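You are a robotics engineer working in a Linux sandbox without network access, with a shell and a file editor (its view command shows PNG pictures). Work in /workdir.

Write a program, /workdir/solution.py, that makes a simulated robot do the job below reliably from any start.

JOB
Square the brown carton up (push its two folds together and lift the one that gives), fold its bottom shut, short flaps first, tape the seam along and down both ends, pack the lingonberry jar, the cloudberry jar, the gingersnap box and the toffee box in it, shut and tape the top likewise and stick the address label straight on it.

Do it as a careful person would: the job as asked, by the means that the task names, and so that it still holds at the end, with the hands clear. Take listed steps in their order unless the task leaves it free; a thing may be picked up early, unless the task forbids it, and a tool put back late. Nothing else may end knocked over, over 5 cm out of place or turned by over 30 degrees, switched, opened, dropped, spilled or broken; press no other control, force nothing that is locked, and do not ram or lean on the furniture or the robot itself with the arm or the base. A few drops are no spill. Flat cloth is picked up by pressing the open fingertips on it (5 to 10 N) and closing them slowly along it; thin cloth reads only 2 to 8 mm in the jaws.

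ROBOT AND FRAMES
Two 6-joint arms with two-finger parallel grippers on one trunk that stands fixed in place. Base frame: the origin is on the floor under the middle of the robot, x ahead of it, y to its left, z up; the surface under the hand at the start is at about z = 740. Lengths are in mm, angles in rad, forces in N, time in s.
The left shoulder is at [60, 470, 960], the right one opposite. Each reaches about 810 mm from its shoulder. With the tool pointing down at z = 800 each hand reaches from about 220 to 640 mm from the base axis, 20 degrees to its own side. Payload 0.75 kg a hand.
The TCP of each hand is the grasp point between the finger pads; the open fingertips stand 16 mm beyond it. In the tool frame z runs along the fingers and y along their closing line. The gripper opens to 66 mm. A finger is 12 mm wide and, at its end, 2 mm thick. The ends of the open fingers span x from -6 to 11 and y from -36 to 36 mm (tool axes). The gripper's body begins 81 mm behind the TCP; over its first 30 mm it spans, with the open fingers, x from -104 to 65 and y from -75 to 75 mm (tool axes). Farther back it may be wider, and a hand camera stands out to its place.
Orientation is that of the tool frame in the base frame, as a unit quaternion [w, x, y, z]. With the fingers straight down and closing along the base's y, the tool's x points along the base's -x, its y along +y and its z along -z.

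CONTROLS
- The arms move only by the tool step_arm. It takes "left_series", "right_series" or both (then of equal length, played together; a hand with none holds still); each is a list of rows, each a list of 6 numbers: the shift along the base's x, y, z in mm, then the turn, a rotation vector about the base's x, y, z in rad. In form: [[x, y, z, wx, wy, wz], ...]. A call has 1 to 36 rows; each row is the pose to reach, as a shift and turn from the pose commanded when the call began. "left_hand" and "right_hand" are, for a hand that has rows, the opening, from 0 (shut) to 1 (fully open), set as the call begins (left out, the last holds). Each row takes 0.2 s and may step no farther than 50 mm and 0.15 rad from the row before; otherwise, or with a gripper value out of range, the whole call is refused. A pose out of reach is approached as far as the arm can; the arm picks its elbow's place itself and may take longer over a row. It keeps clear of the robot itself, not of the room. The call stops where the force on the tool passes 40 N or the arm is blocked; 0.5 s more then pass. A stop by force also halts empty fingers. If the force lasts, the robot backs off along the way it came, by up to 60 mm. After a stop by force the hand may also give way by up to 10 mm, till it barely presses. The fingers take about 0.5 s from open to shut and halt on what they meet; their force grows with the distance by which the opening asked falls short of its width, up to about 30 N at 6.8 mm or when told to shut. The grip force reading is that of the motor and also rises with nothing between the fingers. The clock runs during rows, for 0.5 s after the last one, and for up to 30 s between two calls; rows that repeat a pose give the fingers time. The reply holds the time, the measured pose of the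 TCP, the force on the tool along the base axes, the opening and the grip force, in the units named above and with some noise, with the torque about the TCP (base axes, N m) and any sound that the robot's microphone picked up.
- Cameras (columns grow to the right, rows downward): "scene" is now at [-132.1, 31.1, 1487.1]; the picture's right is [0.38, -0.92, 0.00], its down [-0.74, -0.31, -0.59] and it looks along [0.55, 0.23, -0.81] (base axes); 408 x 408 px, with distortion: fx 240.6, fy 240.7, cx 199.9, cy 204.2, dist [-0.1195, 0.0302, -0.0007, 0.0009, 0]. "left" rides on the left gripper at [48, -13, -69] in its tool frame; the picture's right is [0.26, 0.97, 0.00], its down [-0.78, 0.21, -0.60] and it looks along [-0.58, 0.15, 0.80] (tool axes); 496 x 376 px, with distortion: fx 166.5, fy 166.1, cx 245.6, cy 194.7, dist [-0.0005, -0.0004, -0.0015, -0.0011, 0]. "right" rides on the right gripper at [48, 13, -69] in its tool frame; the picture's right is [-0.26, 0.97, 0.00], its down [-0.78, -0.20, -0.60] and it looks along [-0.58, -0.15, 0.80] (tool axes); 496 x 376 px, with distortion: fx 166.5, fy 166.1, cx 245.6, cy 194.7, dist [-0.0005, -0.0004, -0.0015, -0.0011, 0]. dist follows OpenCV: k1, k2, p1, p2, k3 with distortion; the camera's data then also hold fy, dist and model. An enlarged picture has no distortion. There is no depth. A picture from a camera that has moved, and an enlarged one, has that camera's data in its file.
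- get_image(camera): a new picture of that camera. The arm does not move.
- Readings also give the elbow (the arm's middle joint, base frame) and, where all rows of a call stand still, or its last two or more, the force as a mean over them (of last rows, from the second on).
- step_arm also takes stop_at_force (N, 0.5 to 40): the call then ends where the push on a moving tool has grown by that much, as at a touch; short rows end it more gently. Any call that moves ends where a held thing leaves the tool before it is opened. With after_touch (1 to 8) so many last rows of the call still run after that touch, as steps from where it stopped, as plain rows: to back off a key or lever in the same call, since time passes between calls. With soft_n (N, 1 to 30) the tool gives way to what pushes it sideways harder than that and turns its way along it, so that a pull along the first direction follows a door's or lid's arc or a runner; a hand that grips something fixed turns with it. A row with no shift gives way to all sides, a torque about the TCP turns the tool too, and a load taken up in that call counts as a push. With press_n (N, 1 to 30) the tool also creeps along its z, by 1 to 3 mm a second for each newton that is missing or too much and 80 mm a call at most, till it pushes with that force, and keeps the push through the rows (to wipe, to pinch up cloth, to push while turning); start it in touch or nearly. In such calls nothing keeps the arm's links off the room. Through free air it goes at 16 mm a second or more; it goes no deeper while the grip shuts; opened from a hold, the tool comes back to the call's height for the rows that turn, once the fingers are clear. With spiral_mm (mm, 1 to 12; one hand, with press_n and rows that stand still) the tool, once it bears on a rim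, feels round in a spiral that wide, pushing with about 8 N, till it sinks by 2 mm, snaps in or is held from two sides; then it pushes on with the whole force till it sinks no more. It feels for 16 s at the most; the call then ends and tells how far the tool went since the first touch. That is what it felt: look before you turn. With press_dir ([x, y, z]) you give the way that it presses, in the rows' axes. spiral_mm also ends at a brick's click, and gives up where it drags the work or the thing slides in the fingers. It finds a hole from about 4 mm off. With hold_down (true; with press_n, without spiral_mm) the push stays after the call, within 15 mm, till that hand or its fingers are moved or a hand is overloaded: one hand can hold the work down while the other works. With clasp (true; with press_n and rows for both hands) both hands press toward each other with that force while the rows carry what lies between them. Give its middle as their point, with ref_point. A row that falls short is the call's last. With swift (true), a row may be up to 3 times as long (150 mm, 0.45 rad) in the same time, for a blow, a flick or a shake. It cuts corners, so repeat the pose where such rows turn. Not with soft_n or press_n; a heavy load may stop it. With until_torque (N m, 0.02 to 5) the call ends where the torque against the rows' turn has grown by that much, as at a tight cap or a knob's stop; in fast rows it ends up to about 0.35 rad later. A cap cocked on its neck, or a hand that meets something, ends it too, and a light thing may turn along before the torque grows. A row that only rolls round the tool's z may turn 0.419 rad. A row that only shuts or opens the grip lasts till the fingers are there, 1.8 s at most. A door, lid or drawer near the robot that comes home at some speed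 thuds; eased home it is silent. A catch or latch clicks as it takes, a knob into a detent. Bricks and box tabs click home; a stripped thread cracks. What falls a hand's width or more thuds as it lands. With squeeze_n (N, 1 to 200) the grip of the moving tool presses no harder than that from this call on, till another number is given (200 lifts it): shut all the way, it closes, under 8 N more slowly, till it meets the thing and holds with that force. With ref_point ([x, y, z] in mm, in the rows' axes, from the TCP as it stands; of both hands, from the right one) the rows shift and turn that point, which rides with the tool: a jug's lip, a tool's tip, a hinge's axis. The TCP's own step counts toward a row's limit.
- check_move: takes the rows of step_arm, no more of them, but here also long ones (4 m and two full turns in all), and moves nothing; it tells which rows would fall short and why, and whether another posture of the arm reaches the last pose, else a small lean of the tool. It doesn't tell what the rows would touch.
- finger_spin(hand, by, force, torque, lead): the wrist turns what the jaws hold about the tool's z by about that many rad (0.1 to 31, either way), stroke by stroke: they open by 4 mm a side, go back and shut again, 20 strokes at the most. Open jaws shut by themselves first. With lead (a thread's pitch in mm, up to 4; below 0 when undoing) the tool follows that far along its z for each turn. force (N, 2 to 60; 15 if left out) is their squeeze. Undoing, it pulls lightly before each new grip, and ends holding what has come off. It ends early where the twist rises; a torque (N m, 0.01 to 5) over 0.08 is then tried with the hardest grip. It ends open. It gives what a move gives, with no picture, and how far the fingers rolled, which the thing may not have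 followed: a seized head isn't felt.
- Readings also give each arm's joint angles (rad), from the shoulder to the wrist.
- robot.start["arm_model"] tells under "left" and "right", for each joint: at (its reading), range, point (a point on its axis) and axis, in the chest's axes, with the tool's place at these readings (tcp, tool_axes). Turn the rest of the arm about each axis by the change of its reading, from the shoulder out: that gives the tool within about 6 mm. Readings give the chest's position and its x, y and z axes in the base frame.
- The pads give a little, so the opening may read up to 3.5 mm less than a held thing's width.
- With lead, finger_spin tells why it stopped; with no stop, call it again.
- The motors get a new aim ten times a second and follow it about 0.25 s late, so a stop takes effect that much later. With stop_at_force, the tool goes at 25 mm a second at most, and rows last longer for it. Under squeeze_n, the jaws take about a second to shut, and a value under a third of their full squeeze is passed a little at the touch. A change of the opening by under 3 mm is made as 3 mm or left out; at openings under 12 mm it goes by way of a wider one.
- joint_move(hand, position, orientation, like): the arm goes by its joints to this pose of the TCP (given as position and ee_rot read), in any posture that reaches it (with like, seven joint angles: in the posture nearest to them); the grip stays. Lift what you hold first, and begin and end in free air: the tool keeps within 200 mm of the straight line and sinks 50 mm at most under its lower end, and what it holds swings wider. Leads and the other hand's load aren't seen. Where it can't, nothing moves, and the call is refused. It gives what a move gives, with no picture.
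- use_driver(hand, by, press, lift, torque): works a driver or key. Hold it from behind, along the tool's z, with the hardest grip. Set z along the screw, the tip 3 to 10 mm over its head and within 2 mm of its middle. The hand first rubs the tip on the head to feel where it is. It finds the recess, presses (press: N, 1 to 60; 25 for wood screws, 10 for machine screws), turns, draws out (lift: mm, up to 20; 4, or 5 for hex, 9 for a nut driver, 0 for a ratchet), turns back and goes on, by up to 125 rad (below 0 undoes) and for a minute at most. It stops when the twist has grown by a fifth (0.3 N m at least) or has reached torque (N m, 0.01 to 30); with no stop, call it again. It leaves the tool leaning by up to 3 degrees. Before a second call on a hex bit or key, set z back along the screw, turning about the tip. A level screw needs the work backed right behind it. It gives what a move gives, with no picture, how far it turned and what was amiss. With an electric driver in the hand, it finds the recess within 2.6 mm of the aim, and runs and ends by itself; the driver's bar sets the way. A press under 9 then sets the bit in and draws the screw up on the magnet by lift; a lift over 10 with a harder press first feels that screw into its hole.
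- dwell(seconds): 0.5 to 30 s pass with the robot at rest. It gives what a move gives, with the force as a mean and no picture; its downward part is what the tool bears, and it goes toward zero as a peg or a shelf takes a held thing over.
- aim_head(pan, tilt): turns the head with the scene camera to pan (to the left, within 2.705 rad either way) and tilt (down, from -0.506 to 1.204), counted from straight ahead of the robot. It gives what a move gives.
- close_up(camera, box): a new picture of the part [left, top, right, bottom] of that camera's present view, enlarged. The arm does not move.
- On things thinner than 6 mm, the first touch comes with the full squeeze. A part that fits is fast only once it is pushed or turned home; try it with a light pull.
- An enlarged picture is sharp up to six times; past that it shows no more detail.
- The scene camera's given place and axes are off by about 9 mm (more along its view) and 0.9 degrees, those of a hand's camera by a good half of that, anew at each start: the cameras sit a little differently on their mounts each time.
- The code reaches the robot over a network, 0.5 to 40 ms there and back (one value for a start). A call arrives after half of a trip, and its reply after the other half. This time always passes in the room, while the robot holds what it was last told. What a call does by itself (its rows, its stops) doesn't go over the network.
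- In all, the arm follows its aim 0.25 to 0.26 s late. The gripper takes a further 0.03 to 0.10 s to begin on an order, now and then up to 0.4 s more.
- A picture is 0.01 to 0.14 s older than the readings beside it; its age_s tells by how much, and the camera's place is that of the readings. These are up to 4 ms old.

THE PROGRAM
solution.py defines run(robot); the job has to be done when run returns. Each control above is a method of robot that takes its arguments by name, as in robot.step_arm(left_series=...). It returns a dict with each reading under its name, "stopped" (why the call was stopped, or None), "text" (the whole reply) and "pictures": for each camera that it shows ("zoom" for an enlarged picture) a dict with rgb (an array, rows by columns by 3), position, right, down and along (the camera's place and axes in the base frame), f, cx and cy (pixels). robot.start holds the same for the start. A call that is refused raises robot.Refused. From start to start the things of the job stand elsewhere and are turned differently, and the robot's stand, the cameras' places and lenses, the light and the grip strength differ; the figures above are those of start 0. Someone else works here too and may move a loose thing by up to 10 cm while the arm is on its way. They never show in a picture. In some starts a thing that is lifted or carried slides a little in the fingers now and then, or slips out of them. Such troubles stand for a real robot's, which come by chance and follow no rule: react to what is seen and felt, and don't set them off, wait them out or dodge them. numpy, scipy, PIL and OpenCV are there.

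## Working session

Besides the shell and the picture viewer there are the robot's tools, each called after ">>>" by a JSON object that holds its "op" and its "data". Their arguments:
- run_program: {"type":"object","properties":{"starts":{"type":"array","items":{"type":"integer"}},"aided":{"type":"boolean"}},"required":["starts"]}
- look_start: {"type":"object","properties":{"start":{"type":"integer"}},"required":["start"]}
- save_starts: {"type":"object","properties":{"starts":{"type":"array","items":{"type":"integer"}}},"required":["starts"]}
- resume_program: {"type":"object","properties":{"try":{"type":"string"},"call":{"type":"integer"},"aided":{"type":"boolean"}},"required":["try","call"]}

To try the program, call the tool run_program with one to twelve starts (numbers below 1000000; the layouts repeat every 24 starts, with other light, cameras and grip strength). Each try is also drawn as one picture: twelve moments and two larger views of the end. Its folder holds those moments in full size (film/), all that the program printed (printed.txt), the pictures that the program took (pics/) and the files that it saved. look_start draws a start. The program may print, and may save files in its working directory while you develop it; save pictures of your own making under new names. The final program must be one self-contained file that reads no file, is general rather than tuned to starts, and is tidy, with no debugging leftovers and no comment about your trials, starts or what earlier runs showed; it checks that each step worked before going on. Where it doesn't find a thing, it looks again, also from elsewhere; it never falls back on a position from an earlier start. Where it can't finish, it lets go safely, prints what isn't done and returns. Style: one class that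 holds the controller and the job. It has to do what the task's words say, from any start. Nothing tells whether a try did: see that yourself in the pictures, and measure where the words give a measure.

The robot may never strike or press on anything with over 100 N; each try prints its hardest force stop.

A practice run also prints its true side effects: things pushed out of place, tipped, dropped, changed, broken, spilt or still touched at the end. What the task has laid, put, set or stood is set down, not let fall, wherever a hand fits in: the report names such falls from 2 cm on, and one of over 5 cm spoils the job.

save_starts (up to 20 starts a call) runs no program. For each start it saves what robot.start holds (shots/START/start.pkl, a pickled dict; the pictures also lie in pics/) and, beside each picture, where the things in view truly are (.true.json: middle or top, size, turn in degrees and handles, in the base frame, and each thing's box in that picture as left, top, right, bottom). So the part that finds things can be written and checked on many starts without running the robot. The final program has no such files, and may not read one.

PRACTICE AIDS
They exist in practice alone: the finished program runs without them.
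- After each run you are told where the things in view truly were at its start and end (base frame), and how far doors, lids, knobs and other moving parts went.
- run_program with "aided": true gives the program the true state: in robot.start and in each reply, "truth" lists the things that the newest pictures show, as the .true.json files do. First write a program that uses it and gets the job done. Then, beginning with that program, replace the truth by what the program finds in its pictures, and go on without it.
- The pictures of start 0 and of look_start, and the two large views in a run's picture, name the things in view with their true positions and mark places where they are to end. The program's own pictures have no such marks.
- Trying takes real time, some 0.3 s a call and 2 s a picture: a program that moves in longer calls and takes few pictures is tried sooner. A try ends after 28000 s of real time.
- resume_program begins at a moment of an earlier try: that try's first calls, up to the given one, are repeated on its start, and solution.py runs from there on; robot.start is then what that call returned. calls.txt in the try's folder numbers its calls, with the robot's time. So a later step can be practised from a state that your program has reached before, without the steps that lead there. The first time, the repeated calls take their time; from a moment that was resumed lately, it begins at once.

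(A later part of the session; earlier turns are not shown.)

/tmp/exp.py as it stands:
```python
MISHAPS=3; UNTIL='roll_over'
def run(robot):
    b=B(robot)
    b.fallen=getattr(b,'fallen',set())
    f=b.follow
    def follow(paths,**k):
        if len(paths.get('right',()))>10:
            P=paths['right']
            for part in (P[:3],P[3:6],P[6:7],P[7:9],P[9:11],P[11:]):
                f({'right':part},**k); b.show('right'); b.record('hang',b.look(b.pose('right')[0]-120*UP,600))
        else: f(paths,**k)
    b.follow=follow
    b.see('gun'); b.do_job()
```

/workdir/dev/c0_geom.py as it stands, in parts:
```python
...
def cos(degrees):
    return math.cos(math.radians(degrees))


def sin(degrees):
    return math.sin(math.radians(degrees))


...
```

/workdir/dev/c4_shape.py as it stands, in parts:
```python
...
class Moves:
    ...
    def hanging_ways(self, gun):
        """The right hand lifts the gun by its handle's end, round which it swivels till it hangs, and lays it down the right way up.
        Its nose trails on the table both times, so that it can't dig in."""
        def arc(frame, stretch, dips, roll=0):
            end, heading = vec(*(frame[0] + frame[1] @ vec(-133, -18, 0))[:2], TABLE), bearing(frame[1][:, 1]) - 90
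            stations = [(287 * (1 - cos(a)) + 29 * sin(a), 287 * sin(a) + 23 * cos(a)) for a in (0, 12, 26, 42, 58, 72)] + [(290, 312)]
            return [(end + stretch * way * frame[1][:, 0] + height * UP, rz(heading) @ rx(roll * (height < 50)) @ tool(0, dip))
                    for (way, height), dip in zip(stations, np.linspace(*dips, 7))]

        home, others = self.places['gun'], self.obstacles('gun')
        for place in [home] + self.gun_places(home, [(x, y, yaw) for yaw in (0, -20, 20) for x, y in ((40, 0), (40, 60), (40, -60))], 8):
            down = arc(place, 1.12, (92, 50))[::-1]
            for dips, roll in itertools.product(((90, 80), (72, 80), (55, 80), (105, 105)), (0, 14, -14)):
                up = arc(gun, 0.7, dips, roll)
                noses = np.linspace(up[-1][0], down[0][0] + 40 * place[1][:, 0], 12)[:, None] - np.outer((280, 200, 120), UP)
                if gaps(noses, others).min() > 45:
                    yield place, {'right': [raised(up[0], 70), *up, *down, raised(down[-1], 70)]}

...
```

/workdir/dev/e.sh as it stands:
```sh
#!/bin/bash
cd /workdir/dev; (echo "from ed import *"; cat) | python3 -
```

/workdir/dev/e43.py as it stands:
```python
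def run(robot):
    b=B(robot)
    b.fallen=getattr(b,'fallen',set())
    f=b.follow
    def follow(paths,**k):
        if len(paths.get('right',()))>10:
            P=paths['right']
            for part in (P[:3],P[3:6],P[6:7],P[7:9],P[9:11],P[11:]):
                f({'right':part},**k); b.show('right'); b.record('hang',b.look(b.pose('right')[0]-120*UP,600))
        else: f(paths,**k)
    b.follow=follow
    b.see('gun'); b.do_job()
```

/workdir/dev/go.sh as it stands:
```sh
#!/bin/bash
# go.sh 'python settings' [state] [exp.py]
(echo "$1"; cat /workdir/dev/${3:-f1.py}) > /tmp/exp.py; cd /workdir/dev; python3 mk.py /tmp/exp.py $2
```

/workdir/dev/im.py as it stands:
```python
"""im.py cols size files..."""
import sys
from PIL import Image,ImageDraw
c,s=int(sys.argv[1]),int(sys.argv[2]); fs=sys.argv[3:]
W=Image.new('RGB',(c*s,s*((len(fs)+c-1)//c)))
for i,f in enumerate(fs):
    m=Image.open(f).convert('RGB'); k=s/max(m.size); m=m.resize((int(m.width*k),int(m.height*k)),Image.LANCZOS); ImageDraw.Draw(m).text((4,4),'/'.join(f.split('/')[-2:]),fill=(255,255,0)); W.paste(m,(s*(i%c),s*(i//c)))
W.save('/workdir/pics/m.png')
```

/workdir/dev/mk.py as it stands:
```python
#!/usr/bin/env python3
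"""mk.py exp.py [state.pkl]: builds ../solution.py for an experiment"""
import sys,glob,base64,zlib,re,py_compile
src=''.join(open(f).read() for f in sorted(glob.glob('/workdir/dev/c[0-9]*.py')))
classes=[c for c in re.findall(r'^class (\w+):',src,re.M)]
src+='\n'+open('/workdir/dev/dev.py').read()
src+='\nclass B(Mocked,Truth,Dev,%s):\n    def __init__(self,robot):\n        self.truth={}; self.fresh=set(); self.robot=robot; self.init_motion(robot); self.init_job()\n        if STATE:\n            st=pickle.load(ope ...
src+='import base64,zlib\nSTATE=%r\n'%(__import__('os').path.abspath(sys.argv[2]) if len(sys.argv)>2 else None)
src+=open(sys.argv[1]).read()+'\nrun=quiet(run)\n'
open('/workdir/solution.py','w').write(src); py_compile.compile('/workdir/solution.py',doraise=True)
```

```bash
cd /workdir/dev; cut -c1-170 ../runs/130_start206/log.txt; python3 im.py 3 400 ../runs/130_start206/s*hang.png
```

```text
276    see15 gun 0.08 [ 380. -424.] [116.  -4.   2.] 89 tilt 176
278    see150 gun 0.28 [ 239. -491.] [-26. -71.   2.] -43 tilt 176
280    see600 gun 0.80 [ 264. -415.] [0. 4. 2.] -1 tilt 176
== 280 fetch_gun 451s cpu 2
281    see15 gun 0.80 [ 264. -415.] [0. 5. 2.] -1 tilt 176
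283    confirm gun 0.16 [ 263. -407.] [-2. 13.  2.] 4 tilt 176
288    confirm gun 0.14 [ 266. -409.] [ 2. 11.  2.] 4 tilt 176
292  r p [ 277.3 -350.7  941.5] lag [5.5 3.5 7.6] rot [-0.5 -0.4  0.7] F [  2.   0. -11.] w 21.9 33.0
294  r p [ 276.7 -487.1 1043.9] lag [5.  2.1 8.1] rot [-0.5 -0.8  0.9] F [ -7.   3. -10.] w 21.7 32.7
296  r p [ 582.1 -442.8 1047.6] lag [4.4 3.3 4.4] rot [-0.2  0.7  0.1] F [-11.  -2.  -3.] w 21.7 32.9
298  r p [ 435.3 -441.9  987.7] lag [5.1 2.8 7.9] rot [-0.4  0.3  0.6] F [13.  2. -1.] w 21.7 32.8
300  r p [ 303.5 -441.3  879.8] lag [5.  2.7 6.7] rot [-0.5  0.4  1. ] F [1. 2. 5.] w 21.9 33.2
STOP 302 stopped in row 15 (right hand): the force on the tool passed its limit at 40 N (the readin
STOP 303 stopped in row 3 (right hand): the force on the tool passed its limit at 40 N (the reading
Mishap: the right hand is held up.
312 502s carton 450 0.58 [ 362. -114.] -48 lean 87 [90. 90. 89. 90.] | err [0. 1.] 0 tilt 90 lean 87 [90. 91. 90. 93.]
313    see15 gun 0.10 [ 252. -407.] [-151.   20.    0.] 90 tilt 0
315    see150 gun 0.42 [ 434. -375.] [31. 52.  0.] -70 tilt 0
317    see600 gun 0.85 [ 403. -425.] [0. 2. 0.] 0 tilt 0
318    see15 label 0.70 [532. 266.] [0. 1. 0.] 1 tilt 0
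319    see15 toffee 0.77 [324. 179.] [ 1. -0.  0.] 0 tilt 0
320    see15 ginger 0.64 [319. 288.] [-1. -1.  0.] 0 tilt 0
321    see15 cloudb 0.87 [410. 182.] [0. 0. 0.]  tilt 0
322    see15 lingon 0.91 [406. 291.] [-0. -0.  0.]  tilt 0
== 322 roll_over 502s cpu 6
EXC KeyError('until') [('run', 3054), ('run', 3082), ('do_job', 2256), ('next_step', 3025)]
```

View /workdir/pics/m.png

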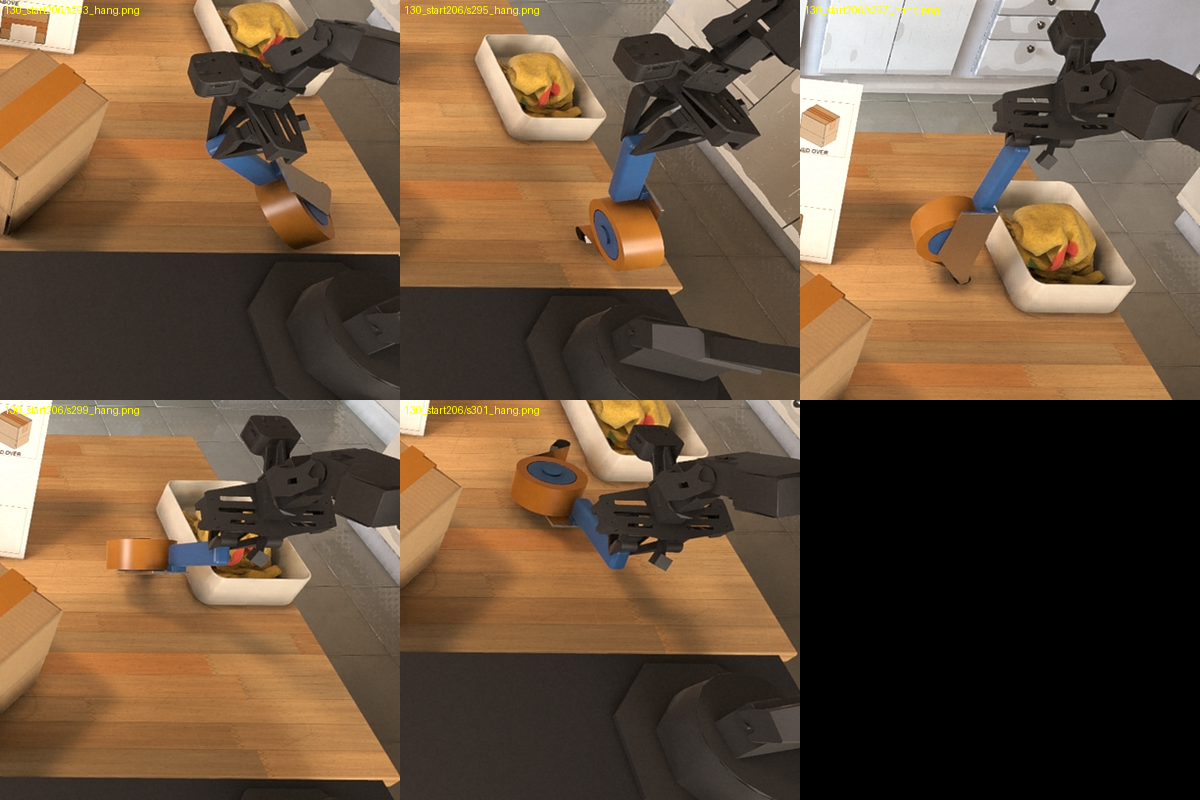

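```bash
cd /workdir/dev && ./e.sh <<'EOF'
sub('c4_shape.py',"        def arc(frame, stretch, dips, roll=0):","        def arc(frame, stretch, low, dips, roll=0):")
sub('c4_shape.py',"287 * sin(a) + 23 * cos(a))","287 * sin(a) + low * cos(a))")
sub('c4_shape.py',"arc(place, 1.12, (92, 50))","arc(place, 1.12, 34, (92, 50))")
sub('c4_shape.py',"arc(gun, 0.7, dips, roll)","arc(gun, 0.7, 23, dips, roll)")
EOF
./go.sh "MISHAPS=3; UNTIL='roll_over'" ../runs/117_start165/at351.pkl e43.py
```

```text
(no output)
```

>>> {"op": "resume_program", "data": {"try": "117_start165", "call": 351, "aided": true}}

```text
start 165: the program ran to its end; ended at 739 s after 46 calls; force stops 0; side effects: none; picture: runs/131_start165/film.png
truly, at the start (base frame, mm): brown carton middle [487.0, -205.0, 742.0], turned -75.0 degrees; lingonberry jar middle [483.0, 163.0, 781.0], turned -97.0 degrees; brown carton inside top [444.0, -216.0, 813.0], turned -75.0 degrees; cloudberry jar middle [469.0, 54.0, 781.0], turned -97.0 degrees; gingersnap box middle [397.0, 174.0, 768.0], turned -97.0 degrees; toffee box middle [383.0, 65.0, 765.0], turned -97.0 degrees; address label middle [592.0, 36.0, 815.0], turned -81.0 degrees; brown carton left bottom flap middle [400.0, -197.0, 748.0], turned to 0.0 degrees (shut 90.0, open 0.0); brown carton front bottom flap middle [403.0, -227.0, 742.0], turned to 0.0 degrees (shut 90.0, open 0.0); preserve board middle [435.0, 114.0, 744.0], turned -97.0 degrees; brown carton left wall middle [479.0, -176.0, 748.0], turned to 2.0 degrees (shut 90.0, open 0.0); brown carton back bottom flap middle [439.0, -362.0, 751.0], turned to 0.0 degrees (shut 90.0, open 0.0); brown carton back wall middle [522.0, -340.0, 751.0], turned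 to 178.0 degrees (shut 90.0, open 0.0); brown carton left top flap middle [559.0, -155.0, 748.0], turned to 0.0 degrees (shut 90.0, open 0.0); brown carton front top flap middle [570.0, -183.0, 742.0], turned to 0.0 degrees (shut 90.0, open 0.0); brown carton back top flap middle [606.0, -318.0, 751.0], turned to 0.0 degrees (shut 90.0, open 0.0)
truly, at the end (base frame, mm): brown carton middle [315.0, -156.0, 861.0], turned -50.0 degrees; lingonberry jar middle [483.0, 163.0, 781.0], turned -97.0 degrees; brown carton inside top [370.0, -110.0, 906.0], turned -50.0 degrees; cloudberry jar middle [469.0, 54.0, 781.0], turned -97.0 degrees; gingersnap box middle [397.0, 174.0, 768.0], turned -97.0 degrees; toffee box middle [383.0, 65.0, 765.0], turned -97.0 degrees; address label middle [592.0, 36.0, 815.0], turned -81.0 degrees; blue tape gun middle [489.0, -537.0, 769.0], turned 6.0 degrees; brown carton right bottom flap middle [416.0, -162.0, 907.0], turned to 91.6 degrees (shut 90.0, open 0.0); brown carton right wall middle [438.0, -190.0, 861.0], turned to 87.4 degrees (shut 90.0, open 0.0); brown carton front bottom flap middle [343.0, -133.0, 912.0], turned to 90.4 degrees (shut 90.0, open 0.0)
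truly, parts that move: brown carton left bottom flap turns from 90 (shut) to 0 (open) degrees: 0 at the start, 0 to 157.7 on the way, 92.2 at the end; brown carton front bottom flap turns from 90 (shut) to 0 (open) degrees: 0 at the start, -1.5 to 90.5 on the way, 90.4 at the end; brown carton left wall turns from 90 (shut) to 0 (open) degrees: 2 at the start, 2 to 135.1 on the way, 87.4 at the end; brown carton back bottom flap turns from 90 (shut) to 0 (open) degrees: 0 at the start, -3.4 to 90.4 on the way, 90.4 at the end; brown carton back wall turns from 90 (shut) to 0 (open) degrees: 178 at the start, 45 to 178 on the way, 92.6 at the end; brown carton left top flap turns from 90 (shut) to 0 (open) degrees: 0 at the start, 0 to 0 on the way, 0 at the end; brown carton front top flap turns from 90 (shut) to 0 (open) degrees: 0 at the start, 0 to 5.5 on the way, 1 at the end; brown carton back top flap turns from 90 (shut) to 0 (open) degrees: 0 at the start, -2.6 to 0.3 on the way, 0 at the end
EXC KeyError('until') [('run', 3054), ('run', 3082), ('do_job', 2256), ('next_step', 3025)]
```

```bash
cd /workdir/dev; cut -c1-170 ../runs/131_start165/log.txt
```

```text
352    see15 gun 0.04 [ 472. -540.]
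354    see150 gun 0.10 [ 631. -615.]
356    see600 gun 0.69 [ 595. -199.]
== 356 fetch_gun 673s cpu 2
357    see15 gun 0.69 [ 595. -199.]
368    see15 gun 0.77 [ 572. -278.]
369 695s carton 450 0.56 [ 368. -110.] -50 lean 87 [90. 90. 90. 90.] | err [0. 1.] 0 tilt 90 lean 87 [90. 92. 90. 92.]
== 369 fetch_gun 695s cpu 5
370    see15 gun 0.77 [ 572. -279.]
   pick lift the tape gun 6 (array([ 480.8, -532. ,  769. ]), array([[ 1. , -0.1,  0. ],
       [ 
372    confirm gun 0.16 [ 582. -273.] [ 9. 13.  2.] 0 tilt 176
377    confirm gun 0.17 [ 579. -273.] [ 6. 13.  2.] -1 tilt 176
381  r p [ 630.  -241.   941.6] lag [0.7 0.9 7.5] rot [ 0.1 -0.4  0. ] F [ 2.  1. -9.] w 21.9 21.9
383  r p [ 540.4 -342.7 1045.2] lag [-1.5 -0.1  6.8] rot [ 0.2 -0.2  0. ] F [21.  6.  2.] w 21.8 20.4
385  r p [ 672.7 -530.4 1043.6] lag [0.8 0.8 8.4] rot [ 0.2 -0.9 -0.2] F [-20.   3.  -9.] w 21.8 20.5
387  r p [ 530.2 -545.6  999.8] lag [-2.1  0.5  1.6] rot [0.2 0.2 0. ] F [16. -2. -1.] w 21.9 21.3
389  r p [ 399.1 -559.2  896.2] lag [-2.2  0.1  0.2] rot [ 0.3  0.5 -0.1] F [4. 1. 5.] w 21.9 20.8
391  r p [ 352.3 -565.2  774. ] lag [-1.9  1.3  0. ] rot [0.1 0.3 0. ] F [-10.   3.   9.] w 21.8 21.1
396    see15 gun 0.82 [ 482. -533.] [-1.  3.  0.] 0 tilt 0
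397 739s carton 450 0.59 [ 368. -110.] -50 lean 87 [90. 90. 90. 90.] | err [0. 1.] 0 tilt 90 lean 87 [90. 92. 90. 92.]
== 397 roll_over 739s cpu 6
EXC KeyError('until') [('run', 3054), ('run', 3082), ('do_job', 2256), ('next_step', 3025)]
```

```bash
cd /workdir/dev; cat go.sh; cat final.py; wc -l c*.py dev.py; ls ../runs | tail -20
```

```text
#!/bin/bash
# go.sh 'python settings' [state] [exp.py]
(echo "$1"; cat /workdir/dev/${3:-f1.py}) > /tmp/exp.py; cd /workdir/dev; python3 mk.py /tmp/exp.py $2
#!/usr/bin/env python3
"""final.py [out]: merges the mixins into the one self-contained program"""
import sys,glob,re,py_compile
HEAD='''"""Square a carton up, tape its bottom, pack it, tape its top and label it, with a two-armed robot.

The program calibrates the arms and the cameras on the table's wood, and then, over and over, looks at the carton,
takes the step that it needs next and checks what came of it. Lengths are in mm. Joint angles and rotation vectors
are in rad, all other angles in degrees. A pose or frame is a pair (position, axes), and a box is (middle, axes, half size).
"""
'''
order=['c0','c1','c3','c4','c6','c7','c2','c8','c5']
top,body=[],[]
for k in order:
    src=open(glob.glob(f'/workdir/dev/{k}_*.py')[0]).read()
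    src=re.sub(r'class Failed\(Exception\):\n.*\n\n\n','',src)
    src=re.sub(r'^ +self\.note(_\w+)?\(.*\n','',src,flags=re.M)
    parts=re.split(r'^class \w+:\n',src,flags=re.M)
    if parts[0].strip(): top.append(parts[0].strip('\n'))
    if len(parts)>1: body.append(parts[1].strip('\n'))
consts,methods=[],[]
for b in body:
    m=re.search(r'^    (def |# ---|@static)',b,re.M)
    if m.start(): consts.append(b[:m.start()].strip('\n'))
    methods.append(b[m.start():])
text='\n\n'.join(methods)
m=re.search(r'    def init_job\(self\):\n((?:        .*\n)+)\n',text)
text=text.replace(m[0],'').replace('    def init_motion(self, robot):\n','    def __init__(self, robot):\n').replace('        for hand in HANDS:\n            self.restart(hand)\n',m[1]+'        for hand in HANDS:\n            self.restart(hand)\n',1)
out=HEAD+'\n\n\n'.join(top)+'\n\n\nclass CartonPacker:\n    """The controller and the job. A step that goes wrong raises RuntimeError."""\n\n'+'\n'.join(consts)+'\n\n'+text+'\n\n\ndef run(robot):\n    CartonPacker(robot).run()\n'
out=re.sub(r'\n{4,}','\n\n\n',out.replace('Failed','RuntimeError'))
name=sys.argv[1] if len(sys.argv)>1 else '/workdir/solution.py'
open(name,'w').write(out); py_compile.compile(name,doraise=True); print(out.count('\n'),'lines')
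   283 c0_geom.py
   214 c1_motion.py
   150 c2_cal.py
   232 c3_plan.py
   658 c4_shape.py
   747 c5_job.py
   249 c6_see.py
   100 c7_fit.py
   256 c8_look.py
    60 cal.py
     9 cd1.py
    13 cl.py
     7 cp.py
     8 cs.py
   169 dev.py
  3155 total
126_start221
126_start222
126_start223
126_start225
127_start222
128_start222
129_start204
129_start205
129_start206
129_start207
129_start208
129_start227
129_start228
129_start231
129_start232
129_start233
129_start251
129_start257
130_start206
131_start165
```

```bash
cd /workdir/dev; python3 final.py /workdir/dev/merged_check.py; ./go.sh 'MISHAPS=6'; ls -la /workdir/solution.py; cat f1.py
```

```text
2870 lines
-rw-r--r-- 1 agent agent 176498 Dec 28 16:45 /workdir/solution.py
def run(robot):
    B(robot).run()
```

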